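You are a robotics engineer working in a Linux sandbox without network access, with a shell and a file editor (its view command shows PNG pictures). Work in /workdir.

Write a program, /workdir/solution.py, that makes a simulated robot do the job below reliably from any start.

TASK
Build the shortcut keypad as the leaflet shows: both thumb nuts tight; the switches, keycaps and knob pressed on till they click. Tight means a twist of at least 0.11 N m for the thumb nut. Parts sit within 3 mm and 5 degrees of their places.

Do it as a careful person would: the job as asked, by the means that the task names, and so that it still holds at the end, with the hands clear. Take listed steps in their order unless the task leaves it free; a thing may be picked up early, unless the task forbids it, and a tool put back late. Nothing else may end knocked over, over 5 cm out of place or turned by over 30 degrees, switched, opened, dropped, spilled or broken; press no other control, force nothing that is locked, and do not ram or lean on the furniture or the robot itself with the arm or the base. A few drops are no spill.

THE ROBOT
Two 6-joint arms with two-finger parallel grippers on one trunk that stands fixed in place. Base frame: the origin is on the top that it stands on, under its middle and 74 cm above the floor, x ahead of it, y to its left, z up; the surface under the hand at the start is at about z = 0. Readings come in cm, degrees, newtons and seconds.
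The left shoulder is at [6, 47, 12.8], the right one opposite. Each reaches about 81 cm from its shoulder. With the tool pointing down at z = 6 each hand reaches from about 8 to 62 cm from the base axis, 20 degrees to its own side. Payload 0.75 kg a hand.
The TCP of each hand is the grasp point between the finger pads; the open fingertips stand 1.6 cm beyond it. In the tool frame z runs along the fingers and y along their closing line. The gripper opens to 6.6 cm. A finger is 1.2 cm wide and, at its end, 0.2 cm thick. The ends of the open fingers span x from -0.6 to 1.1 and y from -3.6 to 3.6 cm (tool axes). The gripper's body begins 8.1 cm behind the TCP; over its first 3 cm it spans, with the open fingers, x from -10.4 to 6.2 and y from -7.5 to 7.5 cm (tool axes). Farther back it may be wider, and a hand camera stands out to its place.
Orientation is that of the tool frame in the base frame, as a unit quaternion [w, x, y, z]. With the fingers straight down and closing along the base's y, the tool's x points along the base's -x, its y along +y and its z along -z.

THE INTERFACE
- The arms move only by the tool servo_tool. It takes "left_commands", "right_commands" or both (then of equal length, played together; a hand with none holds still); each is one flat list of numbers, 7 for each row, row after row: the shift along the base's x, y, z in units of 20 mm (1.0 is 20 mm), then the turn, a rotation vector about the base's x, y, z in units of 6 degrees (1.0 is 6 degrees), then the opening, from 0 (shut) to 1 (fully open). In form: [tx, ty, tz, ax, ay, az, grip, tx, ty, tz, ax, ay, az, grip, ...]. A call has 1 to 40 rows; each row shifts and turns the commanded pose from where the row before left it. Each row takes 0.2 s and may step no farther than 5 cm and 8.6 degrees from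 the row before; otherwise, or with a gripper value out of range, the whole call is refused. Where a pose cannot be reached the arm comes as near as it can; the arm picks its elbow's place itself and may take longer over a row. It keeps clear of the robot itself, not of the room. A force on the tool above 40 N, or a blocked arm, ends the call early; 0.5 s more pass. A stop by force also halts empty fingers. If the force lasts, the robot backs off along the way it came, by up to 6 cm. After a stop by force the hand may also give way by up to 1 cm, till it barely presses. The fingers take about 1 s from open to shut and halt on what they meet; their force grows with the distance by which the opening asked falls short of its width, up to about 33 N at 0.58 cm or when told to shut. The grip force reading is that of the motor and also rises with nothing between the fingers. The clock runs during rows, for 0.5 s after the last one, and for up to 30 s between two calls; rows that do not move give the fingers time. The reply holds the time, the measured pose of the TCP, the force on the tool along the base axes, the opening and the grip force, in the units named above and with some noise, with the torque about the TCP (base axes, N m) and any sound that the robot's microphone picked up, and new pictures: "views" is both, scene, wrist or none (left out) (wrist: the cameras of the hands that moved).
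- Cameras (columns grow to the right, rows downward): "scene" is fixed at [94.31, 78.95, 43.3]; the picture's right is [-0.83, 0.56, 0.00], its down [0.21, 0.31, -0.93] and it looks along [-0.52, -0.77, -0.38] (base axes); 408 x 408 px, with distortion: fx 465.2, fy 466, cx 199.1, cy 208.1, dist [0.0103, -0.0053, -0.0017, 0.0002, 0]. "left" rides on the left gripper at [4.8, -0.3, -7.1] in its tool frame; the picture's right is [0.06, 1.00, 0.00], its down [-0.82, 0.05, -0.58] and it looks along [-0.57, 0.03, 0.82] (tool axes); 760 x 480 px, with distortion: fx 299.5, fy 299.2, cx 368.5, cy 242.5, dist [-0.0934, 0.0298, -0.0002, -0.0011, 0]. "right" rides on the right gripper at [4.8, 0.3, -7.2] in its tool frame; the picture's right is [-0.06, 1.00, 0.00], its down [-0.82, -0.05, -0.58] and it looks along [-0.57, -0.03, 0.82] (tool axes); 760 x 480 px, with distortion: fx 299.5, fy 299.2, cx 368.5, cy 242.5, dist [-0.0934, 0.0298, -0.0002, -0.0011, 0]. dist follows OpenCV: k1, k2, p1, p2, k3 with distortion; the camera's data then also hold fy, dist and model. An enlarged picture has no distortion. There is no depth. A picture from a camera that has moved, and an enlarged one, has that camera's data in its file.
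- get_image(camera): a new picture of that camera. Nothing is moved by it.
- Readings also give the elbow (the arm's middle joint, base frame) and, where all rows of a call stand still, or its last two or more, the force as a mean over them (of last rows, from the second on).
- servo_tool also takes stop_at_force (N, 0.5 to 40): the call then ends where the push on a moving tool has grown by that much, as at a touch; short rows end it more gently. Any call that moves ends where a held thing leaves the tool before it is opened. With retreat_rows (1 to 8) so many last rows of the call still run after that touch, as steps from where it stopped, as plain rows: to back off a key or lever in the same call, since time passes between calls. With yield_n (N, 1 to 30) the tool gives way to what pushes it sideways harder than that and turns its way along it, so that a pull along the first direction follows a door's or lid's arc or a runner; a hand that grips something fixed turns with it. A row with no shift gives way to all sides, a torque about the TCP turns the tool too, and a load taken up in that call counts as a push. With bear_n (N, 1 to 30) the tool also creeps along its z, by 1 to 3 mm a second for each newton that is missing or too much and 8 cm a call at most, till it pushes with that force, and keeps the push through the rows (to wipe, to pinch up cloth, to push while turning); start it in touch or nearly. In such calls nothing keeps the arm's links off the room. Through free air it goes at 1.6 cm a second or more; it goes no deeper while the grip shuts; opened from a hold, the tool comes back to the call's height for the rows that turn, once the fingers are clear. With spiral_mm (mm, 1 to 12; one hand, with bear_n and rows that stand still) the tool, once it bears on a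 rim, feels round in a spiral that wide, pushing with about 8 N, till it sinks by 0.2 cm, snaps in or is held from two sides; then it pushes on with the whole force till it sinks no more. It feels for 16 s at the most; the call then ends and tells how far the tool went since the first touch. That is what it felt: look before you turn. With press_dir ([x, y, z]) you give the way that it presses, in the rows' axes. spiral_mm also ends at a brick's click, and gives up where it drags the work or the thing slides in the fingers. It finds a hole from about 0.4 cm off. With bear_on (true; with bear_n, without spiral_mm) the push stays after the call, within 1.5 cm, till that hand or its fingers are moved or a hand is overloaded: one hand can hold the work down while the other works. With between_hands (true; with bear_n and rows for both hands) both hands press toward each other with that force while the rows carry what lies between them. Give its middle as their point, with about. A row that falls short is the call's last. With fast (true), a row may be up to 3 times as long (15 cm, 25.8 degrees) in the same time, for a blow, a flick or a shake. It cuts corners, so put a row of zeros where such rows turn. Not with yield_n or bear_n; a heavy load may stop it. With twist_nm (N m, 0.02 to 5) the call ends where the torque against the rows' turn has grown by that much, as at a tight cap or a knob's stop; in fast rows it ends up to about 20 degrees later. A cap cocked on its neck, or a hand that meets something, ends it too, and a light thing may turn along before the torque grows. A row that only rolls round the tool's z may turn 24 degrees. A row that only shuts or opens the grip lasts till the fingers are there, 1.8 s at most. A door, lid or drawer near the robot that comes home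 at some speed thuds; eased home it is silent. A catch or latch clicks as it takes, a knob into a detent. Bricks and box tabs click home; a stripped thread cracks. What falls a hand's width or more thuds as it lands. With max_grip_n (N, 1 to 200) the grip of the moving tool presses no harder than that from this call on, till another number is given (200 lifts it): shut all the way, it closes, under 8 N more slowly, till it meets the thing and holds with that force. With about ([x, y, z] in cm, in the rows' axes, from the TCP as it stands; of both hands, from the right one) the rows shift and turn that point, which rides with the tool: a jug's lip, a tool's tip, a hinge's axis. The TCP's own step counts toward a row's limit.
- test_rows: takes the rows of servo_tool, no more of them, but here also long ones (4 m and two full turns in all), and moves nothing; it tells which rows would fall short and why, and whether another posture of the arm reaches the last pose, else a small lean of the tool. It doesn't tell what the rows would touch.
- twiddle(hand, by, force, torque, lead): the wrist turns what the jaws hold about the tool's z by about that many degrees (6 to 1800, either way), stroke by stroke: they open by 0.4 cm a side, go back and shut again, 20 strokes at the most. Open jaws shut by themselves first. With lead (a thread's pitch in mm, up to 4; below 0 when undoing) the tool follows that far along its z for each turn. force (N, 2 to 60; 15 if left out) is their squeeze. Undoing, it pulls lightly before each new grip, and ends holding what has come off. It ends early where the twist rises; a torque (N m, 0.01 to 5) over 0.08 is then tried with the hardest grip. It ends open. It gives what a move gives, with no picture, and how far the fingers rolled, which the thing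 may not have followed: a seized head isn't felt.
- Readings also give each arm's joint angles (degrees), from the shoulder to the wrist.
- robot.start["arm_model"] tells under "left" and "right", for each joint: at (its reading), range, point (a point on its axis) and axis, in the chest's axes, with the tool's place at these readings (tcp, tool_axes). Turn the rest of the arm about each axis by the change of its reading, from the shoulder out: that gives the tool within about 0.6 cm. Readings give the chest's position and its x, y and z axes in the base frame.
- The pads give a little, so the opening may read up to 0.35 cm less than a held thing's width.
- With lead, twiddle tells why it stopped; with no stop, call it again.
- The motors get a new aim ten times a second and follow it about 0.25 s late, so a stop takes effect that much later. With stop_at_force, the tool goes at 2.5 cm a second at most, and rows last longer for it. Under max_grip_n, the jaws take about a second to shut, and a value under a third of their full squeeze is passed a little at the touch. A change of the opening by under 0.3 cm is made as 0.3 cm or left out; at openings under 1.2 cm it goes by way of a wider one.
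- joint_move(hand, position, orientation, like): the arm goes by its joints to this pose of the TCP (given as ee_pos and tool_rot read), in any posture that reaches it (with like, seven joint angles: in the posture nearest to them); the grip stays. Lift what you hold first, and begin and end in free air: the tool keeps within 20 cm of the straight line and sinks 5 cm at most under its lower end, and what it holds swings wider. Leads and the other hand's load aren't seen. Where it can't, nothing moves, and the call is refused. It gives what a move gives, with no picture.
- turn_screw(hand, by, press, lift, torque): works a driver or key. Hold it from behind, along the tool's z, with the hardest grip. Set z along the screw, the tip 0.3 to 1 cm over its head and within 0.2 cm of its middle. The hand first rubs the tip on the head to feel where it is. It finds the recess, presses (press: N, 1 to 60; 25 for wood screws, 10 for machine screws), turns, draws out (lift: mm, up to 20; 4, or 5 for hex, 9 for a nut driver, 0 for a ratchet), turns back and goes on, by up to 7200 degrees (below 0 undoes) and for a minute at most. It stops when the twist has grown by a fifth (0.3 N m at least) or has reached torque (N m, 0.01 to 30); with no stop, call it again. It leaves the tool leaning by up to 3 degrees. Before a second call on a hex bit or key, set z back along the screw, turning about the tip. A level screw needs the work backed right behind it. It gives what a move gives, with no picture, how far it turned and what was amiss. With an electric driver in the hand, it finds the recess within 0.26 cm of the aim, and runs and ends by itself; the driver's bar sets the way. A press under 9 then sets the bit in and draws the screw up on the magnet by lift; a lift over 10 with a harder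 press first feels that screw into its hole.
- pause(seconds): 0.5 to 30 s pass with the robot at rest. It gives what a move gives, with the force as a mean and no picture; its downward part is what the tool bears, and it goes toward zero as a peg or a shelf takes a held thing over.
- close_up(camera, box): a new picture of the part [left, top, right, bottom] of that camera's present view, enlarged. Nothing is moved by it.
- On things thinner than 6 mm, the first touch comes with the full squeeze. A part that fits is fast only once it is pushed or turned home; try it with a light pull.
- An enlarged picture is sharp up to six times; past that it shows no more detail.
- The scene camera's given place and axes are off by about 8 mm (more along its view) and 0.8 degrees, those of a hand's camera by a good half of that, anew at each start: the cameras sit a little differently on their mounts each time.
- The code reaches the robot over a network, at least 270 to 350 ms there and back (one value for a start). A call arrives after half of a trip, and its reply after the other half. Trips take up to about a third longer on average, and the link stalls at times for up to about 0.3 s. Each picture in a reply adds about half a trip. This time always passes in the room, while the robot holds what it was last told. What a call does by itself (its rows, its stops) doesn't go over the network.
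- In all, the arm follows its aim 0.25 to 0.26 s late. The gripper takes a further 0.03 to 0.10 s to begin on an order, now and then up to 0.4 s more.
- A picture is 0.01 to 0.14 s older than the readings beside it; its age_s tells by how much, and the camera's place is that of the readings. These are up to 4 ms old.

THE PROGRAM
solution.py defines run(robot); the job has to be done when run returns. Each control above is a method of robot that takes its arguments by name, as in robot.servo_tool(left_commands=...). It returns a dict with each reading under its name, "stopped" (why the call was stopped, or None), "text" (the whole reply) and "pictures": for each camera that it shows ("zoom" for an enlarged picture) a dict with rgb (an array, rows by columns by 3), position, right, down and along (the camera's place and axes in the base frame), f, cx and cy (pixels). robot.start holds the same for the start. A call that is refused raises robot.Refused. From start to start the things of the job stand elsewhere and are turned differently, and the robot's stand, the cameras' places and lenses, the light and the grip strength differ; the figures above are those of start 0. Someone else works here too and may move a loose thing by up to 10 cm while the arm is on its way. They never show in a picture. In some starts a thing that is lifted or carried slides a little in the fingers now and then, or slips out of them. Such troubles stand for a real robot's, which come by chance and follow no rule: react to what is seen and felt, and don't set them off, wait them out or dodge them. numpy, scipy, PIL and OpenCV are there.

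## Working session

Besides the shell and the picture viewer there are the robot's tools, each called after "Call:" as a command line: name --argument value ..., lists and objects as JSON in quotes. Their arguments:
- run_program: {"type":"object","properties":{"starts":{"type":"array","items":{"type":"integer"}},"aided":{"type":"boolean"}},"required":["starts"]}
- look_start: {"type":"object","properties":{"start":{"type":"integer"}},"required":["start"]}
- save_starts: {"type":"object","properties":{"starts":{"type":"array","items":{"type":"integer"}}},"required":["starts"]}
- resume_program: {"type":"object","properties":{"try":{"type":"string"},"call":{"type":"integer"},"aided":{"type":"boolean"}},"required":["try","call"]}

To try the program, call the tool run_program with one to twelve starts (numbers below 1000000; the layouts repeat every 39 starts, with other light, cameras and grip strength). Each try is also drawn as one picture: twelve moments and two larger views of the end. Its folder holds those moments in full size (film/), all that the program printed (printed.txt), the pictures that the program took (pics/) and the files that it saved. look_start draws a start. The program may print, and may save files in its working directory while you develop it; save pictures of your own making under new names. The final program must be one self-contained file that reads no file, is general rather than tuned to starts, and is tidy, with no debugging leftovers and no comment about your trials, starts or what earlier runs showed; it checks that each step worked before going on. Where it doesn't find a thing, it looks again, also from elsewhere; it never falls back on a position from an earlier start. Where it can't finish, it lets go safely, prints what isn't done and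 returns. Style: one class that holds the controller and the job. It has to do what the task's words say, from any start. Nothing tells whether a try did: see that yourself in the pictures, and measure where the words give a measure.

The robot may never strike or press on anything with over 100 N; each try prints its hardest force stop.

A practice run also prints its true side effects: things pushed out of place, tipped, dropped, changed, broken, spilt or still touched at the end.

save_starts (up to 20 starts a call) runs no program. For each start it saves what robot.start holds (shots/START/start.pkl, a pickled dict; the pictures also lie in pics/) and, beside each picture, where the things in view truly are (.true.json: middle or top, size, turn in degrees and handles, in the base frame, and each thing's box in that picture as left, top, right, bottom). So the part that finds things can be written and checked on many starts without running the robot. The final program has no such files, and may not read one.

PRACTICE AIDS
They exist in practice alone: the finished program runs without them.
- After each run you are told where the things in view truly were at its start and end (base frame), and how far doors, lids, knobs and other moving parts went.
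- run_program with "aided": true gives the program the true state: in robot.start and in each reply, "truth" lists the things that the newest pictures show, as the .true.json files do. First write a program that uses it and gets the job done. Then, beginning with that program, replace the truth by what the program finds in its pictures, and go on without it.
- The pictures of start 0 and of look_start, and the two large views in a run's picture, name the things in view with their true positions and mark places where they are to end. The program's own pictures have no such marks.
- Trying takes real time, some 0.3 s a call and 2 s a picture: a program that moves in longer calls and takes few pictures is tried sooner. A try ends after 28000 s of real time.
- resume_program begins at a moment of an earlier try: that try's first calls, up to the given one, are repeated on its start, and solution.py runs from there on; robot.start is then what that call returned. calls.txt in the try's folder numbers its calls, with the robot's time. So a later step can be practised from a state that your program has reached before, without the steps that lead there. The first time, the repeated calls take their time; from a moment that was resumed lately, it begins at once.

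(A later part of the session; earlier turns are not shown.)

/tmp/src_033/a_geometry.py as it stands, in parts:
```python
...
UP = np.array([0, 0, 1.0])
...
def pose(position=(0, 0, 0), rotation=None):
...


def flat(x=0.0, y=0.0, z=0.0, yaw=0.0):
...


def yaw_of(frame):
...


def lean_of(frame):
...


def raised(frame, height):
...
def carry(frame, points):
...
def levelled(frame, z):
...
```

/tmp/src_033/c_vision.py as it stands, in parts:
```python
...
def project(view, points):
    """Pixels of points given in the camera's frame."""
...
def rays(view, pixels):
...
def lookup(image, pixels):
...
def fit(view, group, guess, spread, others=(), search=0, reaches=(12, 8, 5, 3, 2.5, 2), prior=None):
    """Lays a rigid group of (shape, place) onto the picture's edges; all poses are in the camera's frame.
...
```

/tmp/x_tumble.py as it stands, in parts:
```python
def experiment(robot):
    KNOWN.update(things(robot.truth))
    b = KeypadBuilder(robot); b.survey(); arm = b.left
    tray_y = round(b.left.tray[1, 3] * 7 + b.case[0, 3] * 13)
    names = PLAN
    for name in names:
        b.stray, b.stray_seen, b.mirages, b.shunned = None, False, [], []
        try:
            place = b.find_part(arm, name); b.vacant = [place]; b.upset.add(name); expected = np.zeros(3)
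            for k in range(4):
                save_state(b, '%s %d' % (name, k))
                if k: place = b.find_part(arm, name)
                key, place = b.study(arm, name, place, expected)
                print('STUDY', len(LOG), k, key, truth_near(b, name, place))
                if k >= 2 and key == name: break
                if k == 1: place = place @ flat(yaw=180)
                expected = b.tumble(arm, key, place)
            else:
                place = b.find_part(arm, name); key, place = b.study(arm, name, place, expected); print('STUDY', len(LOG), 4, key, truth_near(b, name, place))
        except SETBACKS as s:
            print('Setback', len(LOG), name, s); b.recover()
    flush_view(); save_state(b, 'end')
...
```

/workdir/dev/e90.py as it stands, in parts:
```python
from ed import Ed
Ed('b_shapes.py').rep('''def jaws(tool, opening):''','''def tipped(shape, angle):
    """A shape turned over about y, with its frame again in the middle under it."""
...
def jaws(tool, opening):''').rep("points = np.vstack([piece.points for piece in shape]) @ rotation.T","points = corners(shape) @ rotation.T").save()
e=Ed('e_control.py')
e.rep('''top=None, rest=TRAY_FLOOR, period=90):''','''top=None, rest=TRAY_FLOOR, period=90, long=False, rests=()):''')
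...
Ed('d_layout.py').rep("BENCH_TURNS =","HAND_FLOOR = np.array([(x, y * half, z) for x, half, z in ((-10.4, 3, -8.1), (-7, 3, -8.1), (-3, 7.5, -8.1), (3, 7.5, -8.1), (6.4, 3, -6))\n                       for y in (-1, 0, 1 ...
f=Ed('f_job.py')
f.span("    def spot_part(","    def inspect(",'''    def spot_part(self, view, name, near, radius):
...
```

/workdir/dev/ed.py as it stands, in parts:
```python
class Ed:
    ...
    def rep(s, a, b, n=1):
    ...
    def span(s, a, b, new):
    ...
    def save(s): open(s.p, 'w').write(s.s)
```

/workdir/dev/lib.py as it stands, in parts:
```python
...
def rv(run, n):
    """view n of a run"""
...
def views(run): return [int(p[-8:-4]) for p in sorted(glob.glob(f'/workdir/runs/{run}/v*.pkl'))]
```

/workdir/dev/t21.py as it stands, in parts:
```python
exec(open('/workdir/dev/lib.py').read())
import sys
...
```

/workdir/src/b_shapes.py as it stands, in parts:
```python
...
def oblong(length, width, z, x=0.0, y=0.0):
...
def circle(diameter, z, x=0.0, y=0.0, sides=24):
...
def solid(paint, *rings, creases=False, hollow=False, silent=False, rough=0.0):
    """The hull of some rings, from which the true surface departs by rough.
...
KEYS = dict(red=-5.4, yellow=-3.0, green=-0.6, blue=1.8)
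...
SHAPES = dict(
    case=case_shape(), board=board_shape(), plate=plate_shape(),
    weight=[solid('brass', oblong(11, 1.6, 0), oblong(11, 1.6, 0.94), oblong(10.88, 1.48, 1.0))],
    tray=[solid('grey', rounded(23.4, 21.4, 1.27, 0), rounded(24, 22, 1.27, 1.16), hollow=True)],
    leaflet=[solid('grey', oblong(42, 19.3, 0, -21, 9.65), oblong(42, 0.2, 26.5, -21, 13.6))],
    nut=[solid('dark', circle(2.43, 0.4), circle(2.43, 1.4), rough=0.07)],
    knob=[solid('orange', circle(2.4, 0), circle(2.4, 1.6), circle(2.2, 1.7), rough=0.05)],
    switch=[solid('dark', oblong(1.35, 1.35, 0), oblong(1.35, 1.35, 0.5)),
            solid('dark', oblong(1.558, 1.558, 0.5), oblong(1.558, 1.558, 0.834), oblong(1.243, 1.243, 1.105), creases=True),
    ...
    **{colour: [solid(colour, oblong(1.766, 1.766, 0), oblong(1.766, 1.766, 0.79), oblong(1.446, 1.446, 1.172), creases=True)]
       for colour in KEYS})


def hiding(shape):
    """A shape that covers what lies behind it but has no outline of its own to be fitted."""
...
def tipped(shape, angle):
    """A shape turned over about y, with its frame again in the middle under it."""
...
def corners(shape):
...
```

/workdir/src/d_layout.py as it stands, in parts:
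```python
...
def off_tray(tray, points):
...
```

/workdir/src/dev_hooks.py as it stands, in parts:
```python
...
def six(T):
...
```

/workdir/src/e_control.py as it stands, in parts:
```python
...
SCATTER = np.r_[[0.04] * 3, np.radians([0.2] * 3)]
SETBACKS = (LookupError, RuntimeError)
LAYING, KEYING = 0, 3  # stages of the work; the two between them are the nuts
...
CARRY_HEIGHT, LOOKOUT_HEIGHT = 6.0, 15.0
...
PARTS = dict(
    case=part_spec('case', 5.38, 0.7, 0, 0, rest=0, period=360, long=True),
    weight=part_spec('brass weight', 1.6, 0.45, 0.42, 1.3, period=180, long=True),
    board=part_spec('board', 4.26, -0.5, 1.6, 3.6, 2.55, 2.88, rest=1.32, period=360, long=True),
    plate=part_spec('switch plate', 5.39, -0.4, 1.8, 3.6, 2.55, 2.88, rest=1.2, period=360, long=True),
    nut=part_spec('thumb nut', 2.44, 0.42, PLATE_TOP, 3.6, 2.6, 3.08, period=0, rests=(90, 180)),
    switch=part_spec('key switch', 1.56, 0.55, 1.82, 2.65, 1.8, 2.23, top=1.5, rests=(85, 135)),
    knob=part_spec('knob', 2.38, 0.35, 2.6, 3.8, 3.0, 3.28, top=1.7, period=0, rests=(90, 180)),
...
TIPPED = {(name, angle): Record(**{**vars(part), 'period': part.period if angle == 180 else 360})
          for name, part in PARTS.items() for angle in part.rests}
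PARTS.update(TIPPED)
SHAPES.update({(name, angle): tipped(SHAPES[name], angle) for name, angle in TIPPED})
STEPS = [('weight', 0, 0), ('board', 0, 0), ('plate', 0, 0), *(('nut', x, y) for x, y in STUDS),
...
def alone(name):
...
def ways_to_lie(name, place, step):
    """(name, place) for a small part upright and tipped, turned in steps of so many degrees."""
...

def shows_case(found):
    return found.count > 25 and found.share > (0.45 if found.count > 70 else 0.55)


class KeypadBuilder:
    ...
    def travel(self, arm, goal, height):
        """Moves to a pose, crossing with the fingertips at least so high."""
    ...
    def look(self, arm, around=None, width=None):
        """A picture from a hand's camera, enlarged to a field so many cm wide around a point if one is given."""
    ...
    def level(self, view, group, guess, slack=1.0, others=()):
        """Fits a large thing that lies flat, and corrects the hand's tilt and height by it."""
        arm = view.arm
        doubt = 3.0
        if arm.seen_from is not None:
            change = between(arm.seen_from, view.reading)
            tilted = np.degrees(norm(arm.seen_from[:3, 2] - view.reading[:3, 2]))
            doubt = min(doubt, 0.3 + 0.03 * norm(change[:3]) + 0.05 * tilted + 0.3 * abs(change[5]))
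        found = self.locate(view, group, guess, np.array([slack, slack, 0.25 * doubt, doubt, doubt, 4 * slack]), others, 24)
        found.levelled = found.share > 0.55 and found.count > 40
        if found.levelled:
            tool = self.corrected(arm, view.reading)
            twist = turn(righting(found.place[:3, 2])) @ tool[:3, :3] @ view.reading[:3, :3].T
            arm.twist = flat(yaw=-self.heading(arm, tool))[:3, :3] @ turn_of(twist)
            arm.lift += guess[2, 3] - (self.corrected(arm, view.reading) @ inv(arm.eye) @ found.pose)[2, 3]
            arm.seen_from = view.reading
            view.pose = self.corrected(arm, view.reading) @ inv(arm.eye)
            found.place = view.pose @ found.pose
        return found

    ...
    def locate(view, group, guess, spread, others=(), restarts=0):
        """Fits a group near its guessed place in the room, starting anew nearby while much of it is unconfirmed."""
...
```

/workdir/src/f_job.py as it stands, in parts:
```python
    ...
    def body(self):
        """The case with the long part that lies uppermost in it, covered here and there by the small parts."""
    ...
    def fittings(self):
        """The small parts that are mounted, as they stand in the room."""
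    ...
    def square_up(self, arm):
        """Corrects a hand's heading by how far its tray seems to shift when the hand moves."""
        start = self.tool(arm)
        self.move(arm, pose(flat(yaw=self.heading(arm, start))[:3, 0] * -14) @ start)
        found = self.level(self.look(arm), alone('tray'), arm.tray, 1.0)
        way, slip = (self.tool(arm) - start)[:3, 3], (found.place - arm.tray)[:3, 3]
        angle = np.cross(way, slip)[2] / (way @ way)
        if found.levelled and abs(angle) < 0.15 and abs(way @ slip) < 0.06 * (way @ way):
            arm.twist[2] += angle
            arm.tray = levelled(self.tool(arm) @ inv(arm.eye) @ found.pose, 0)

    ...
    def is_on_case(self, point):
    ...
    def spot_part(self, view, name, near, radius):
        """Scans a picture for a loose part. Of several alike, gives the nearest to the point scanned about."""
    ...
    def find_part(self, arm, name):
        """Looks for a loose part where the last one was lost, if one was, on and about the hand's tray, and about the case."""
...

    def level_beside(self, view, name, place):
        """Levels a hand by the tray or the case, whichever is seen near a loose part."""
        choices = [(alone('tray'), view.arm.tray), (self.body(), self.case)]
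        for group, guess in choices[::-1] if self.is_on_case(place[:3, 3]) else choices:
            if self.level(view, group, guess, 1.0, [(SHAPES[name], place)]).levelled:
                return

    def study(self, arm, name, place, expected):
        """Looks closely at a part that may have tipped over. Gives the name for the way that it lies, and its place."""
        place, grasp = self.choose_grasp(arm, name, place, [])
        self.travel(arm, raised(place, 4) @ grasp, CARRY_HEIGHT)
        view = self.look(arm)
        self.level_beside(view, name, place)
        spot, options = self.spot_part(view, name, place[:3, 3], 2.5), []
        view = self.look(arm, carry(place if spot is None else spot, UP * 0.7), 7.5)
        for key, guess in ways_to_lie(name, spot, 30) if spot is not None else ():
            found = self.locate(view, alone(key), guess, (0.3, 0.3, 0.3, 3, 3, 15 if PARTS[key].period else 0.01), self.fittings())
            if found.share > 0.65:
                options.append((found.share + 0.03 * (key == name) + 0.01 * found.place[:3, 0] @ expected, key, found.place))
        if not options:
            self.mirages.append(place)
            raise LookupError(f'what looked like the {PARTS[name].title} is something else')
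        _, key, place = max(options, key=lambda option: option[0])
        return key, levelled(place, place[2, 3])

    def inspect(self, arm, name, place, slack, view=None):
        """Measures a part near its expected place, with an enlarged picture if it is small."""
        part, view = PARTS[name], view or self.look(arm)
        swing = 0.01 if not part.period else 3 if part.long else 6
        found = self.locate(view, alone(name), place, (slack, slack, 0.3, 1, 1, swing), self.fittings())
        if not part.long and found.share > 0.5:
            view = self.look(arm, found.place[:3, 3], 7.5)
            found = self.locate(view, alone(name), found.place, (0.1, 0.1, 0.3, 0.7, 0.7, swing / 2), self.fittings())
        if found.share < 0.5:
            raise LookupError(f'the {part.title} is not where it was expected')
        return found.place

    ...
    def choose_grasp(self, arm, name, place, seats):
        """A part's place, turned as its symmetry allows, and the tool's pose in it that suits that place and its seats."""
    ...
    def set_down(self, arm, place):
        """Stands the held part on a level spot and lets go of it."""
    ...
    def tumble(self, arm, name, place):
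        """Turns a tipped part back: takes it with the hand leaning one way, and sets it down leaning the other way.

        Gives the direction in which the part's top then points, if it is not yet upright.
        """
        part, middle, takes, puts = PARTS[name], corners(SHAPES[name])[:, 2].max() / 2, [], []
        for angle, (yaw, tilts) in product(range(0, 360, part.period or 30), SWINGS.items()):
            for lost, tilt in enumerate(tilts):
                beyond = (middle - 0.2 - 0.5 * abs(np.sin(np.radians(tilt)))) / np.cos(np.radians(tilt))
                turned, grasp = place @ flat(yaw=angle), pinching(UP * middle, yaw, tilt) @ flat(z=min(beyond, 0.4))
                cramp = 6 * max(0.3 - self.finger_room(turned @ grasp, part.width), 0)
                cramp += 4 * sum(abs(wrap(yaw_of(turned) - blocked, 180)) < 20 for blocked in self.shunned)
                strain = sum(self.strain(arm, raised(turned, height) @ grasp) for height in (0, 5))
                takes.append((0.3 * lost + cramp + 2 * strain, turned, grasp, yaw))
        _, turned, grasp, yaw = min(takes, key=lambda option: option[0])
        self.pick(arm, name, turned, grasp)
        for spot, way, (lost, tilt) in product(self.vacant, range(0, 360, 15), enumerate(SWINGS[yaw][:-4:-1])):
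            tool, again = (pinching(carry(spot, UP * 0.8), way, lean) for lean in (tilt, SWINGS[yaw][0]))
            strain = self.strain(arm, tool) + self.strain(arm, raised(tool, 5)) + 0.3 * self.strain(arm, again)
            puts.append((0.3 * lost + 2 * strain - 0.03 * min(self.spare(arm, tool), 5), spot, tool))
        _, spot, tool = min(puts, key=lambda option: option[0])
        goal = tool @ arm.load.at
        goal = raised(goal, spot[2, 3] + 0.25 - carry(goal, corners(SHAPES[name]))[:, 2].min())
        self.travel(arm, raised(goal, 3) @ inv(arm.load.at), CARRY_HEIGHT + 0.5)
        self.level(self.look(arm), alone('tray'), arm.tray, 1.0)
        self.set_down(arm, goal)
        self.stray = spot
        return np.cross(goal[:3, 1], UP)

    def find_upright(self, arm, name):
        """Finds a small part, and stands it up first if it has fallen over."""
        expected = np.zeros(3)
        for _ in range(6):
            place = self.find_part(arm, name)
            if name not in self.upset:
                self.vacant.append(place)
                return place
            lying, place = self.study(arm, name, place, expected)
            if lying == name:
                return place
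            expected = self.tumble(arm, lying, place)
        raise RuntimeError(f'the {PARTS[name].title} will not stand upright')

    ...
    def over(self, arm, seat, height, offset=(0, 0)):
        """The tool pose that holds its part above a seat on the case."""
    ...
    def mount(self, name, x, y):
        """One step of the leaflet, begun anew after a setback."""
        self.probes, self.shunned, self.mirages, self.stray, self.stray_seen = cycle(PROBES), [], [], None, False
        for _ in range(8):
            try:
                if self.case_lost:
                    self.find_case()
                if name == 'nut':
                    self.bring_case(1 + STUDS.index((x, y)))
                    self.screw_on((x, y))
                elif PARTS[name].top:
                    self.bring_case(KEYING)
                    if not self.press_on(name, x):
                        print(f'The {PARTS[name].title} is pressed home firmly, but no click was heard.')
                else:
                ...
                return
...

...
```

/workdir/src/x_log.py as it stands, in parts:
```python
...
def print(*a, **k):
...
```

```bash
cd /workdir/dev; cat > /tmp/e1.py <<'E'
import sys; sys.path.insert(0,'/workdir/dev')
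from ed import Ed
Ed('b_shapes.py').rep("""    switch=[solid('dark', oblong(1.35, 1.35, 0), oblong(1.35, 1.35, 0.5)),""",
"""    switch=[solid('dark', oblong(1.1, 1.1, 0), oblong(1.39, 1.39, 0.15), oblong(1.39, 1.39, 0.5), creases=True),""").save()
e=Ed('e_control.py')
e.rep("SETBACKS = (LookupError, RuntimeError)","SETBACKS = (LookupError, RuntimeError, ValueError)")
e.rep("top=1.5, rests=(85, 135))","top=1.5, rests=(63, 90, 120, 137))")
e.rep('''def shows_case(found):''','''def shows_underside(view, name, place):
    """Whether a flat-lying part has an edge round the middle of its upper face: a socket, or the nut's boss."""
    radii = np.arange(0.5, 0.95, 0.02) if name == 'nut' else np.arange(0.06, 0.56, 0.02)
    spokes = np.stack([circle(2 * radius, corners(SHAPES[name])[:, 2].max()) for radius in radii], 1)
    pixels = project(view, carry(inv(view.pose) @ place, spokes.reshape(-1, 3))).reshape(len(spokes), -1, 2)
    shade = np.log(lookup(view.rgb.mean(2), pixels) + 0.02)
    return np.median(np.abs(shade[:, 3:] - shade[:, :-3]).max(1)) > 0.16


def shows_case(found):''')
e.rep('''        found.levelled = found.share > 0.55 and found.count > 40
        if found.levelled:
''','''        found.levelled = found.share > 0.55 and found.count > 40
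        if found.levelled and lean_of(found.place) > 1 + 2 * doubt:
            found.levelled, arm.seen_from = False, None  # the thing itself may be tilted; the next picture decides
        if found.levelled:
''')
e.save()
f=Ed('f_job.py')
f.span('    def level_beside(','    def inspect(','''    def level_beside(self, view, name, place):
        """Levels a hand by the tray or the case, whichever is seen near a loose part. Gives the part's place, which
        goes along with the tray's."""
        arm, hidden = view.arm, [(SHAPES[name], place)]
        if self.is_on_case(place[:3, 3]) and self.level(view, self.body(), self.case, 1.0, hidden).levelled:
            return place
        before, found = arm.tray, self.level(view, alone('tray'), arm.tray, 1.0, hidden)
        if found.levelled and found.share > 0.8 and max(found.doubt[:2]) < 0.5:
            arm.tray = levelled(found.place, 0)
        elif not found.levelled:
            self.level(view, self.body(), self.case, 1.0, hidden)
        return arm.tray @ inv(before) @ place

    def study(self, arm, name, place, expected):
        """Looks closely at a part that may have tipped over. Gives the name for the way that it lies, and its place."""
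        place, grasp = self.choose_grasp(arm, name, place, [])
        self.travel(arm, raised(place, 4) @ grasp, CARRY_HEIGHT)
        view = self.look(arm)
        place = self.level_beside(view, name, place)
        spot, options = self.spot_part(view, name, place[:3, 3], 2.5), []
        view = self.look(arm, carry(place if spot is None else spot, UP * 0.7), 7.5)
        for key, guess in ways_to_lie(name, place if spot is None else spot, 30):
            found = self.locate(view, alone(key), guess, (0.3, 0.3, 0.3, 3, 3, 15 if PARTS[key].period else 0.01), self.fittings())
            if found.share > (0.75 if spot is None else 0.45):
                options.append((found.share + 0.03 * (key == name) + 0.01 * found.place[:3, 0] @ expected, key, found.place))
        if not options:
            self.mirages.append(place)
            raise LookupError(f'the {PARTS[name].title} is not where it seemed to be')
        _, key, place = max(options, key=lambda option: option[0])
        if key in (name, (name, 180)) and 180 in PARTS[name].rests:
            key = (name, 180) if shows_underside(view, name, place) else name
        return key, levelled(place, place[2, 3])

''')
f.rep('''        if not part.long and found.share > 0.5:
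''','''        least = 0.3 if name in TIPPED else 0.5
        if not part.long and found.share > least:
''')
f.rep('''        if found.share < 0.5:
            raise LookupError(f'the {part.title} is not where''','''        if found.share < least:
            raise LookupError(f'the {part.title} is not where''')
f.rep('''                self.level_beside(view, name, place)
            seen =''','''                place = self.level_beside(view, name, place)
            seen =''')
f.rep('''        for spot, way, (lost, tilt) in product(self.vacant, range''','''        spots = [arm.tray @ spot for spot in self.vacant] or [place]
        for spot, way, (lost, tilt) in product(spots, range''')
f.rep('''        self.level(self.look(arm), alone('tray'), arm.tray, 1.0)
        self.set_down(arm, goal)
        self.stray = spot
''','''        goal = self.level_beside(self.look(arm), name, goal)
        self.set_down(arm, goal)
        self.stray = goal
''')
f.span('''            place = self.find_part(arm, name)
            if name not in self.upset:''','''            expected = self.tumble(''','''            lying, place = name, self.find_part(arm, name)
            if name in self.upset:
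                lying, place = self.study(arm, name, place, expected)
            if lying == name:
                self.vacant += [inv(arm.tray) @ place] * int(off_tray(arm.tray, place[:3, 3]) < -2)
                return place
''')
f.rep("        for _ in range(8):\n            try:\n                if self.case_lost","        for _ in range(12):\n            try:\n                if self.case_lost")
f.save()
E
python3 /tmp/e1.py; cat ed.py; sed -i 's/b.vacant = \[place\]/b.vacant = [inv(arm.tray) @ place]/' ../src/old/x_tumble.py
cat > t60.py <<'E'
from lib import *
for run,n,name in (('034_start40',46,'switch'),('034_start61',43,'switch'),('034_start64',44,'switch'),('034_start40',21,'switch'),('034_start61',21,'switch'),('034_start40',75,'red'),('034_start40',196,'nut'),('033_start26',606,'red')):
    try: v=rv(run,n)
    except Exception as e: print(run,n,e); continue
    ray=v.pose[:3,:3]@rays(v,[v.size/2])[0]; eye=v.pose[:3,3]; p=eye+ray*(1.15-eye[2])/ray[2]
    o=[]
    for key,g in ways_to_lie(name,flat(*p[:2],.45),30):
        f=KeypadBuilder.locate(v,alone(key),g,(.3,.3,.3,3,3,15 if PARTS[key].period else .01)); o.append((round(f.share,2),f.count,str(key),int(yaw_of(f.place)),f.place))
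    o.sort(key=lambda x:-x[0]); print(run,n,[x[:4] for x in o[:7]], shows_underside(v,name,o[0][4]))
E
python3 t60.py
```

```text
class Ed:
    def __init__(s, name): s.p = '/workdir/src/' + name; s.s = open(s.p).read()
    def rep(s, a, b, n=1):
        assert s.s.count(a) >= 1 and (n == 0 or s.s.count(a) == n), (s.s.count(a), a); s.s = s.s.replace(a, b); return s
    def span(s, a, b, new):
        i = s.s.index(a); j = s.s.index(b, i + 1); s.s = s.s[:i] + new + s.s[j:]; return s
    def save(s): open(s.p, 'w').write(s.s)
034_start40 46 [(np.float64(0.96), 155, "('switch', 90)", 176), (np.float64(0.96), 129, "('switch', 90)", 176), (np.float64(0.56), 76, "('switch', 90)", -3), (np.float64(0.36), 66, "('switch', 90)", 0), (np.float64(0.31), 90, "('switch', 120)", -3), (np.float64(0.29), 81, "('switch', 137)", 87), (np.float64(0.28), 84, "('switch', 120)", 90)] True
034_start61 43 [(np.float64(0.86), 112, "('switch', 63)", 90), (np.float64(0.85), 117, "('switch', 63)", 90), (np.float64(0.85), 118, "('switch', 63)", 90), (np.float64(0.56), 107, "('switch', 120)", -90), (np.float64(0.55), 99, "('switch', 120)", -90), (np.float64(0.5), 106, "('switch', 90)", 90), (np.float64(0.34), 118, "('switch', 137)", 89)] True
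034_start64 44 [(np.float64(0.93), 165, "('switch', 90)", 90), (np.float64(0.93), 167, "('switch', 90)", 90), (np.float64(0.84), 137, "('switch', 63)", 91), (np.float64(0.57), 120, "('switch', 120)", -88), (np.float64(0.47), 126, "('switch', 137)", -89), (np.float64(0.46), 103, "('switch', 90)", -88), (np.float64(0.41), 128, "('switch', 120)", 90)] True
034_start40 21 [(np.float64(0.76), 277, 'switch', 5), (np.float64(0.76), 277, 'switch', 5), (np.float64(0.76), 277, 'switch', 95), (np.float64(0.65), 112, "('switch', 90)", 93), (np.float64(0.61), 111, "('switch', 137)", -84), (np.float64(0.59), 108, "('switch', 137)", -85), (np.float64(0.58), 85, "('switch', 120)", -85)] True
034_start61 21 [(np.float64(0.79), 244, 'switch', 6), (np.float64(0.79), 215, 'switch', 6), (np.float64(0.72), 280, 'switch', 96), (np.float64(0.71), 192, "('switch', 120)", 96), (np.float64(0.61), 146, "('switch', 137)", -83), (np.float64(0.61), 147, "('switch', 137)", -83), (np.float64(0.6), 116, "('switch', 90)", 96)] True
034_start40 75 [(np.float64(0.87), 182, 'red', -3), (np.float64(0.72), 183, "('red', 180)", -2), (np.float64(0.61), 106, "('red', 113)", -1), (np.float64(0.6), 126, "('red', 90)", 177), (np.float64(0.55), 91, "('red', 90)", -1), (np.float64(0.55), 92, "('red', 90)", -1), (np.float64(0.49), 113, "('red', 113)", 87)] True
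034_start40 196 [(np.float64(0.97), 153, "('nut', 180)", 0), (np.float64(0.96), 152, 'nut', 0), (np.float64(0.65), 89, "('nut', 90)", 98), (np.float64(0.65), 88, "('nut', 90)", -81), (np.float64(0.56), 75, "('nut', 90)", 138), (np.float64(0.56), 75, "('nut', 90)", -41), (np.float64(0.53), 73, "('nut', 90)", 116)] True
033_start26 606 [(np.float64(0.96), 301, 'red', 21), (np.float64(0.96), 215, "('red', 180)", 21), (np.float64(0.85), 199, 'red', 22), (np.float64(0.85), 147, "('red', 180)", 22), (np.float64(0.73), 137, "('red', 113)", -157), (np.float64(0.73), 134, "('red', 113)", -157), (np.float64(0.59), 114, "('red', 90)", -157)] True
```

```bash
cd /workdir/dev; cat > t61.py <<'E'
from lib import *
OLD=[solid('dark', oblong(1.35, 1.35, 0), oblong(1.35, 1.35, 0.5))]+SHAPES['switch'][1:]
for p in sorted(glob.glob('/workdir/runs/033*/')):
    run=p.split('/')[-2]; k=0; h=0
    for n in views(run):
        d=pickle.load(open(p+f'v{n:04d}.pkl','rb'))
        if d['lens'][0,0]<400 or not d['fits']: continue
        fs=[f for f in d['fits'] if f[0]=='switch']
        if not fs: continue
        if d['arm'].load:
            if h>0: continue
            h+=1; v=rv(run,n); sp=np.array([.3,.05,.3,1,3.6,1])
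            a,b=(fit(v,[(S,np.eye(4))],fs[0][2],sp,v.blockers,20) for S in (OLD,SHAPES['switch']))
            print(run,n,'held old %.2f %d new %.2f %d'%(a.share,a.count,b.share,b.count),six(inv(a.pose)@b.pose)); continue
        if k>0: continue
        k+=1; v=rv(run,n); P=v.pose@fs[0][1]; o=[]
        a=KeypadBuilder.locate(v,[(OLD,np.eye(4))],P,(.1,.1,.3,.7,.7,3)); b=KeypadBuilder.locate(v,alone('switch'),P,(.1,.1,.3,.7,.7,3))
        for key,g in ways_to_lie('switch',levelled(P,P[2,3]),30):
            f=KeypadBuilder.locate(v,alone(key),g,(.3,.3,.3,3,3,15)); o.append((float(round(f.share,2)),f.count,str(key)))
        o.sort(key=lambda x:-x[0]); print(run,n,'old %.2f %d new %.2f %d'%(a.share,a.count,b.share,b.count),[x for x in o if x[2]=='switch'][:1],[x for x in o if x[2]!='switch'][:2])
E
python3 t61.py
```

```text
033_start22 435 old 0.84 290 new 0.84 290 [(0.82, 250, 'switch')] [(0.73, 169, "('switch', 137)"), (0.69, 176, "('switch', 137)")]
033_start22 442 held old 0.81 249 new 0.81 249 [-0. -0.  0. -0.  0.  0.]
033_start23 436 old 0.85 265 new 0.85 265 [(0.85, 264, 'switch')] [(0.62, 135, "('switch', 120)"), (0.62, 119, "('switch', 137)")]
033_start23 443 held old 0.99 293 new 0.82 245 [ 0.02  0.   -0.01  0.05 -0.66 -0.01]
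033_start24 432 old 0.86 293 new 0.86 293 [(0.86, 293, 'switch')] [(0.73, 188, "('switch', 137)"), (0.71, 137, "('switch', 137)")]
033_start24 443 held old 0.82 248 new 0.82 248 [-0. -0.  0.  0.  0. -0.]
033_start25 695 old 0.82 304 new 0.76 294 [(0.79, 300, 'switch')] [(0.77, 223, "('switch', 137)"), (0.69, 189, "('switch', 120)")]
033_start25 702 held old 0.90 199 new 0.95 215 [-0.09 -0.01  0.11 -0.19  1.94 -0.13]
033_start26 465 old 0.92 307 new 0.68 284 [(0.73, 287, 'switch')] [(0.78, 179, "('switch', 137)"), (0.7, 171, "('switch', 120)")]
033_start26 472 held old 0.91 243 new 0.83 206 [-0.07 -0.    0.05 -0.1   2.14 -0.02]
033_start28 418 old 0.83 283 new 0.83 283 [(0.9, 293, 'switch')] [(0.73, 253, "('switch', 137)"), (0.73, 255, "('switch', 137)")]
033_start28 425 held old 0.88 189 new 0.88 189 [-0. -0.  0. -0.  0.  0.]
033_start29 424 old 0.81 282 new 0.81 282 [(0.83, 245, 'switch')] [(0.72, 149, "('switch', 137)"), (0.72, 178, "('switch', 137)")]
033_start29 431 held old 0.94 257 new 0.94 257 [-0. -0.  0. -0. -0. -0.]
033_start30 403 old 0.86 297 new 0.86 297 [(0.85, 293, 'switch')] [(0.63, 159, "('switch', 120)"), (0.63, 158, "('switch', 120)")]
033_start30 410 held old 0.96 263 new 0.96 263 [ 0. -0.  0. -0.  0. -0.]
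033_start31 438 old 0.96 302 new 0.72 275 [(0.74, 279, 'switch')] [(0.78, 170, "('switch', 137)"), (0.78, 170, "('switch', 137)")]
033_start31 446 held old 0.89 231 new 0.92 218 [-0.1  -0.    0.12 -0.08  2.34 -0.11]
033_start32 394 old 0.86 303 new 0.86 303 [(0.84, 298, 'switch')] [(0.7, 215, "('switch', 137)"), (0.7, 208, "('switch', 137)")]
033_start32 401 held old 0.86 246 new 0.86 246 [ 0. -0.  0. -0. -0. -0.]
033_start33 398 old 0.85 317 new 0.85 317 [(0.85, 285, 'switch')] [(0.72, 155, "('switch', 137)"), (0.62, 138, "('switch', 120)")]
033_start33 405 held old 0.79 246 new 0.79 246 [ 0.  0.  0.  0. -0.  0.]
033_start34 406 old 0.87 290 new 0.87 290 [(0.82, 242, 'switch')] [(0.72, 195, "('switch', 137)"), (0.7, 210, "('switch', 137)")]
033_start34 413 held old 0.86 254 new 0.86 254 [ 0.  0. -0. -0.  0. -0.]
```

```bash
cd /workdir/dev; cat > /tmp/e1.py <<'E'
import sys; sys.path.insert(0,'/workdir/dev')
from ed import Ed
b=Ed('b_shapes.py').rep("""    switch=[solid('dark', oblong(1.1, 1.1, 0), oblong(1.39, 1.39, 0.15), oblong(1.39, 1.39, 0.5), creases=True),""",
"""    switch=[solid('dark', oblong(1.35, 1.35, 0), oblong(1.35, 1.35, 0.5)),""")
b.rep("""       for colour in KEYS})
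""","""       for colour in KEYS})
FALLEN_SHAPES = dict(SHAPES, switch=[solid('dark', oblong(1.1, 1.1, 0), oblong(1.39, 1.39, 0.15), oblong(1.39, 1.39, 0.5), creases=True),
                                     *SHAPES['switch'][1:]])  # the bevel of its foot shows only when it has fallen
""").save()
Ed('e_control.py').rep("tipped(SHAPES[name], angle) for","tipped(FALLEN_SHAPES[name], angle) for").save()
Ed('f_job.py').rep("found.share + 0.03 * (key == name)","found.share + 0.07 * (key == name)").save()
E
python3 /tmp/e1.py; cd ..; sed -i "s/^PLAN = .*/PLAN = ['switch', 'green', 'knob', 'nut']/" src/old/x_tumble.py; dev/mk.sh "$(cat src/old/x_tumble.py)"
```

```text
1836 ../solution.py
```

Call:
run_program --starts '[75,76,77,43]' --aided true

```text
start 75: the program ran to its end; ended at 640 s after 253 calls; force stops 0; side effects: none; picture: runs/035_start75/film.png
truly, at the start (base frame, cm): keypad case middle [50.6, -7.9, 1.6], turned 94.0 degrees; brass weight middle [58.6, -32.8, 0.9], turned 96.0 degrees; keypad board middle [52.6, -33.4, 2.0], turned 96.0 degrees; switch plate middle [45.4, -34.2, 1.5], turned 96.0 degrees; thumb nut middle [55.3, 12.7, 1.1], turned 93.0 degrees; thumb nut middle [54.9, 19.2, 1.1], turned 93.0 degrees; key switch middle [49.4, 11.9, 1.2], turned 93.0 degrees; key switch middle [49.1, 16.9, 1.2], turned 93.0 degrees; key switch middle [48.8, 21.8, 1.2], turned 93.0 degrees; key switch middle [48.5, 26.8, 1.2], turned 93.0 degrees; red keycap middle [43.0, 21.5, 1.0], turned 93.0 degrees; yellow keycap middle [43.6, 11.5, 1.0], turned 93.0 degrees; green keycap middle [42.7, 26.5, 1.0], turned 93.0 degrees; blue keycap middle [43.3, 16.5, 1.0], turned 93.0 degrees; volume knob middle [54.5, 26.2,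 1.3], turned 93.0 degrees; leaflet middle [18.0, -6.8, 13.3], turned 96.0 degrees
truly, at the end (base frame, cm): keypad case middle [50.6, -7.9, 1.6], turned 94.0 degrees; brass weight middle [58.6, -32.8, 0.9], turned 96.0 degrees; keypad board middle [52.6, -33.4, 2.0], turned 96.0 degrees; switch plate middle [45.4, -34.2, 1.5], turned 96.0 degrees; thumb nut middle [55.1, 12.9, 1.1], turned 94.0 degrees; thumb nut middle [54.8, 19.1, 1.1], turned -99.0 degrees; key switch middle [49.2, 12.0, 1.2], turned 94.0 degrees; key switch middle [54.9, 23.8, 1.2], turned -5.0 degrees; key switch middle [47.4, 22.0, 1.2], turned 104.0 degrees; key switch middle [48.0, 26.9, 1.2], turned 94.0 degrees; red keycap middle [42.6, 21.5, 1.0], turned 94.0 degrees; yellow keycap middle [43.4, 11.5, 1.0], turned 94.0 degrees; green keycap middle [42.5, 26.4, 1.0], turned 94.0 degrees; blue keycap middle [43.0, 16.5, 1.0], turned 94.0 degrees; volume knob middle [52.8, 25.2, 1.3], turned 96.0 degrees; keypad switch tray middle [49.4, 19.5, 0.6], turned 94.0 degrees
STUDY 21 0 switch true [48.8, 21.8, 1.2] 93.0 0 d [-0.12 0.41]
STUDY 43 1 switch true [49.1, 16.9, 1.2] 93.0 0 d [-0.01 0.33]
STUDY 68 2 ('switch', 90) true [48.9, 21.3, 1.2] -80.0 90 d [-0.01 0.24]
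STUDY 97 3 switch true [47.8, 22.0, 1.2] 104.0 0 d [-0.11 0.28]
STUDY 102 0 green true [42.7, 26.5, 1.0] 93.0 0 d [-0.09 0.22]
Setback 117 green the green keycap sits askew in the fingers
STUDY 129 0 knob true [54.1, 26.4, 1.3] 94.0 0 d [-0.05 0.11]
STUDY 154 1 ('knob', 90) true [53.1, 26.2, 1.6] -80.0 90 d [0.04 0.23]
STUDY 178 2 knob true [52.8, 25.2, 1.3] 96.0 0 d [-0.12 0.19]
STUDY 183 0 nut true [54.6, 19.4, 1.1] 94.0 0 d [0.06 0.43]
STUDY 205 1 nut true [55.5, 20.4, 1.1] 60.0 0 d [-0.00 0.44]
STUDY 231 2 ('nut', 90) true [54.7, 18.7, 1.6] -27.0 90 d [0.10 0.21]
STUDY 253 3 nut true [54.8, 19.1, 1.1] -99.0 180 d [0.18 0.28]

start 76: the program ran to its end; ended at 563 s after 217 calls; force stops 0; side effects: none; picture: runs/035_start76/film.png
truly, at the start (base frame, cm): keypad case middle [51.0, -7.2, 1.6], turned 86.0 degrees; brass weight middle [60.3, -35.9, 0.9], turned 85.0 degrees; keypad board middle [54.3, -35.4, 2.0], turned 85.0 degrees; switch plate middle [47.1, -34.8, 1.5], turned 85.0 degrees; thumb nut middle [56.7, 11.2, 1.1], turned 77.0 degrees; thumb nut middle [58.1, 17.5, 1.1], turned 77.0 degrees; key switch middle [50.7, 12.1, 1.2], turned 77.0 degrees; key switch middle [51.8, 16.9, 1.2], turned 77.0 degrees; key switch middle [53.0, 21.8, 1.2], turned 77.0 degrees; key switch middle [54.1, 26.7, 1.2], turned 77.0 degrees; red keycap middle [47.3, 23.1, 1.0], turned 77.0 degrees; yellow keycap middle [45.1, 13.4, 1.0], turned 77.0 degrees; green keycap middle [48.4, 28.0, 1.0], turned 77.0 degrees; blue keycap middle [46.2, 18.2, 1.0], turned 77.0 degrees; volume knob middle [59.7, 24.4, 1.3], turned 77.0 degrees; leaflet middle [20.2, -4.7, 13.3], turned 93.0 degrees
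truly, at the end (base frame, cm): keypad case middle [51.0, -7.2, 1.6], turned 86.0 degrees; brass weight middle [60.3, -35.9, 0.9], turned 85.0 degrees; keypad board middle [54.3, -35.4, 2.0], turned 85.0 degrees; switch plate middle [47.1, -34.8, 1.5], turned 85.0 degrees; thumb nut middle [56.4, 11.3, 1.1], turned 77.0 degrees; thumb nut middle [57.3, 17.4, 1.1], turned -113.0 degrees; key switch middle [50.4, 12.1, 1.2], turned 77.0 degrees; key switch middle [51.5, 17.0, 1.2], turned 77.0 degrees; key switch middle [52.4, 22.4, 1.3], turned 165.0 degrees; key switch middle [53.8, 26.8, 1.2], turned 77.0 degrees; red keycap middle [47.0, 23.2, 1.0], turned 77.0 degrees; yellow keycap middle [44.8, 13.4, 1.0], turned 77.0 degrees; green keycap middle [48.8, 28.4, 1.0], turned -91.0 degrees; blue keycap middle [45.9, 18.3, 1.0], turned 77.0 degrees; volume knob middle [59.1, 23.7, 1.3], turned 123.0 degrees; keypad switch tray middle [52.9, 19.3, 0.6], turned 77.0 degrees
STUDY 21 0 switch true [53.0, 21.8, 1.2] 77.0 0 d [0.14 0.27]
STUDY 47 1 ('switch', 120) true [52.7, 22.3, 1.3] 164.0 49 d [0.22 -0.13]
Setback 57 switch the key switch sits askew in the fingers
STUDY 68 0 green true [50.2, 26.0, 1.0] 78.0 0 d [0.12 0.30]
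STUDY 90 1 green true [48.9, 28.2, 1.0] 180.0 0 d [0.13 0.17]
STUDY 112 2 green true [48.7, 28.4, 1.0] -91.0 0 d [0.15 0.23]
STUDY 118 0 knob true [59.3, 24.5, 1.3] 77.0 0 d [0.05 0.03]
STUDY 141 1 ('knob', 90) true [58.9, 24.0, 1.6] -45.0 90 d [0.25 0.07]
STUDY 162 2 knob true [59.1, 23.7, 1.3] 123.0 0 d [0.28 0.04]
STUDY 168 0 nut true [57.8, 17.7, 1.1] 77.0 0 d [-0.22 -0.12]
STUDY 193 1 ('nut', 90) true [56.8, 17.6, 1.6] 134.0 90 d [-0.45 -0.12]
STUDY 217 2 nut true [57.3, 17.4, 1.1] -113.0 0 d [0.03 0.12]

start 77: the program ran to its end; ended at 681 s after 262 calls; force stops 0; side effects: none; picture: runs/035_start77/film.png
truly, at the start (base frame, cm): keypad case middle [52.1, -7.3, 1.6], turned 66.0 degrees; brass weight middle [57.9, -32.5, 0.9], turned 86.0 degrees; keypad board middle [51.9, -32.1, 2.0], turned 86.0 degrees; switch plate middle [44.7, -31.5, 1.5], turned 86.0 degrees; thumb nut middle [55.0, 11.4, 1.1], turned 88.0 degrees; thumb nut middle [55.2, 17.9, 1.1], turned 88.0 degrees; key switch middle [48.9, 11.2, 1.2], turned 88.0 degrees; key switch middle [49.1, 16.2, 1.2], turned 88.0 degrees; key switch middle [49.3, 21.2, 1.2], turned 88.0 degrees; key switch middle [49.5, 26.2, 1.2], turned 88.0 degrees; red keycap middle [43.5, 21.4, 1.0], turned 88.0 degrees; yellow keycap middle [43.1, 11.4, 1.0], turned 88.0 degrees; green keycap middle [43.7, 26.4, 1.0], turned 88.0 degrees; blue keycap middle [43.3, 16.4, 1.0], turned 88.0 degrees; volume knob middle [55.5, 24.9, 1.3], turned 88.0 degrees; leaflet middle [21.3, -4.3, 13.3], turned 97.0 degrees
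truly, at the end (base frame, cm): keypad case middle [52.1, -7.3, 1.6], turned 66.0 degrees; brass weight middle [57.9, -32.5, 0.9], turned 86.0 degrees; keypad board middle [51.9, -32.1, 2.0], turned 86.0 degrees; switch plate middle [44.7, -31.5, 1.5], turned 86.0 degrees; thumb nut middle [55.3, 11.1, 1.1], turned 86.0 degrees; thumb nut middle [56.3, 19.0, 1.1], turned 19.0 degrees; key switch middle [49.3, 11.0, 1.2], turned 86.0 degrees; key switch middle [49.6, 16.0, 1.2], turned 86.0 degrees; key switch middle [50.1, 22.0, 1.2], turned -1.0 degrees; key switch middle [50.2, 25.9, 1.2], turned 86.0 degrees; red keycap middle [44.1, 21.3, 1.0], turned 86.0 degrees; yellow keycap middle [43.5, 11.3, 1.0], turned 86.0 degrees; green keycap middle [45.7, 26.3, 1.0], turned -90.0 degrees; blue keycap middle [43.8, 16.3, 1.0], turned 86.0 degrees; volume knob middle [56.3, 24.9, 1.3], turned 105.0 degrees; keypad switch tray middle [50.6, 18.4, 0.6], turned 86.0 degrees
STUDY 21 0 switch true [49.3, 21.2, 1.2] 88.0 0 d [0.06 0.10]
STUDY 44 1 ('switch', 90) true [49.3, 22.0, 1.2] 179.0 90 d [0.08 0.08]
STUDY 68 2 ('switch', 137) true [49.6, 21.6, 1.1] 179.0 145 d [0.02 -0.00]
STUDY 91 3 ('switch', 90) true [49.4, 21.2, 1.2] -74.0 90 d [0.01 0.02]
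STUDY 115 4 switch true [49.5, 22.2, 1.2] 0.0 0 d [-0.05 0.11]
STUDY 120 0 green true [46.6, 25.4, 1.0] 88.0 0 d [-0.03 0.12]
STUDY 142 1 green true [44.8, 26.2, 1.0] 163.0 0 d [-0.05 0.16]
STUDY 164 2 green true [45.7, 26.3, 1.0] -90.0 0 d [-0.02 0.16]
STUDY 169 0 knob true [56.1, 24.6, 1.3] 86.0 0 d [0.02 0.05]
STUDY 192 1 ('knob', 90) true [55.4, 24.6, 1.6] -63.0 90 d [-0.08 0.05]
STUDY 214 2 knob true [56.3, 24.9, 1.3] 105.0 0 d [-0.04 0.02]
STUDY 219 0 nut true [55.7, 17.6, 1.1] 86.0 0 d [-0.08 -0.01]
STUDY 240 1 nut true [56.5, 18.5, 1.1] 42.0 0 d [-0.08 0.05]
STUDY 262 2 nut true [56.3, 19.0, 1.1] 19.0 0 d [-0.03 -0.00]

start 43: the program ran to its end; ended at 665 s after 260 calls; force stops 0; side effects: none; picture: runs/035_start43/film.png
truly, at the start (base frame, cm): keypad case middle [48.7, -5.9, 1.6], turned 76.0 degrees; brass weight middle [58.6, -33.0, 0.9], turned 107.0 degrees; keypad board middle [52.8, -34.7, 2.0], turned 107.0 degrees; switch plate middle [46.0, -36.9, 1.5], turned 107.0 degrees; thumb nut middle [56.7, 12.0, 1.1], turned 92.0 degrees; thumb nut middle [56.5, 18.5, 1.1], turned 92.0 degrees; key switch middle [50.7, 11.3, 1.2], turned 92.0 degrees; key switch middle [50.6, 16.3, 1.2], turned 92.0 degrees; key switch middle [50.4, 21.3, 1.2], turned 92.0 degrees; key switch middle [50.3, 26.3, 1.2], turned 92.0 degrees; red keycap middle [44.6, 21.1, 1.0], turned 92.0 degrees; yellow keycap middle [44.9, 11.1, 1.0], turned 92.0 degrees; green keycap middle [44.5, 26.1, 1.0], turned 92.0 degrees; blue keycap middle [44.8, 16.1, 1.0], turned 92.0 degrees; volume knob middle [56.3, 25.5, 1.3], turned 92.0 degrees; leaflet middle [22.0, -5.5, 13.3], turned 82.0 degrees
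truly, at the end (base frame, cm): keypad case middle [48.7, -5.9, 1.6], turned 76.0 degrees; brass weight middle [58.6, -33.0, 0.9], turned 107.0 degrees; keypad board middle [52.8, -34.7, 2.0], turned 107.0 degrees; switch plate middle [46.0, -36.9, 1.5], turned 107.0 degrees; thumb nut middle [57.4, 11.5, 1.1], turned 90.0 degrees; thumb nut middle [57.7, 17.2, 1.1], turned 4.0 degrees; key switch middle [51.4, 11.0, 1.2], turned 90.0 degrees; key switch middle [51.4, 16.0, 1.2], turned 90.0 degrees; key switch middle [51.2, 20.7, 1.2], turned 162.0 degrees; key switch middle [51.5, 26.0, 1.2], turned 90.0 degrees; red keycap middle [45.7, 21.0, 1.0], turned 90.0 degrees; yellow keycap middle [45.6, 11.0, 1.0], turned 90.0 degrees; green keycap middle [46.5, 25.6, 1.0], turned 74.0 degrees; blue keycap middle [45.6, 16.0, 1.0], turned 90.0 degrees; volume knob middle [56.8, 24.5, 1.3], turned 111.0 degrees; keypad switch tray middle [52.2, 18.5, 0.6], turned 90.0 degrees
STUDY 21 0 switch true [50.4, 21.3, 1.2] 92.0 0 d [-0.05 0.33]
STUDY 43 1 ('switch', 90) true [50.6, 22.0, 1.2] 177.0 90 d [-0.14 0.31]
STUDY 64 2 ('switch', 137) true [50.7, 21.6, 1.1] 179.0 145 d [-0.09 0.20]
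STUDY 85 3 ('switch', 90) true [50.9, 21.4, 1.2] 164.0 90 d [-0.13 0.27]
STUDY 108 4 switch true [50.6, 20.9, 1.2] 163.0 0 d [-0.12 0.30]
STUDY 113 0 green true [45.0, 26.1, 1.0] 91.0 0 d [-0.25 0.32]
STUDY 135 1 green true [44.3, 26.4, 1.0] 13.0 0 d [-0.17 0.26]
STUDY 157 2 green true [46.4, 25.6, 1.0] 74.0 0 d [-0.19 0.35]
STUDY 162 0 knob true [57.4, 25.0, 1.3] 90.0 0 d [0.04 0.30]
STUDY 185 1 ('knob', 90) true [55.9, 24.3, 1.6] -66.0 90 d [-0.05 0.33]
STUDY 208 2 knob true [56.7, 24.5, 1.3] 111.0 0 d [0.08 0.30]
STUDY 213 0 nut true [57.4, 18.0, 1.1] 90.0 0 d [0.12 0.32]
STUDY 236 1 nut true [58.5, 18.5, 1.1] 69.0 0 d [0.17 0.28]
STUDY 260 2 nut true [57.7, 17.2, 1.1] 4.0 0 d [0.17 0.31]
```

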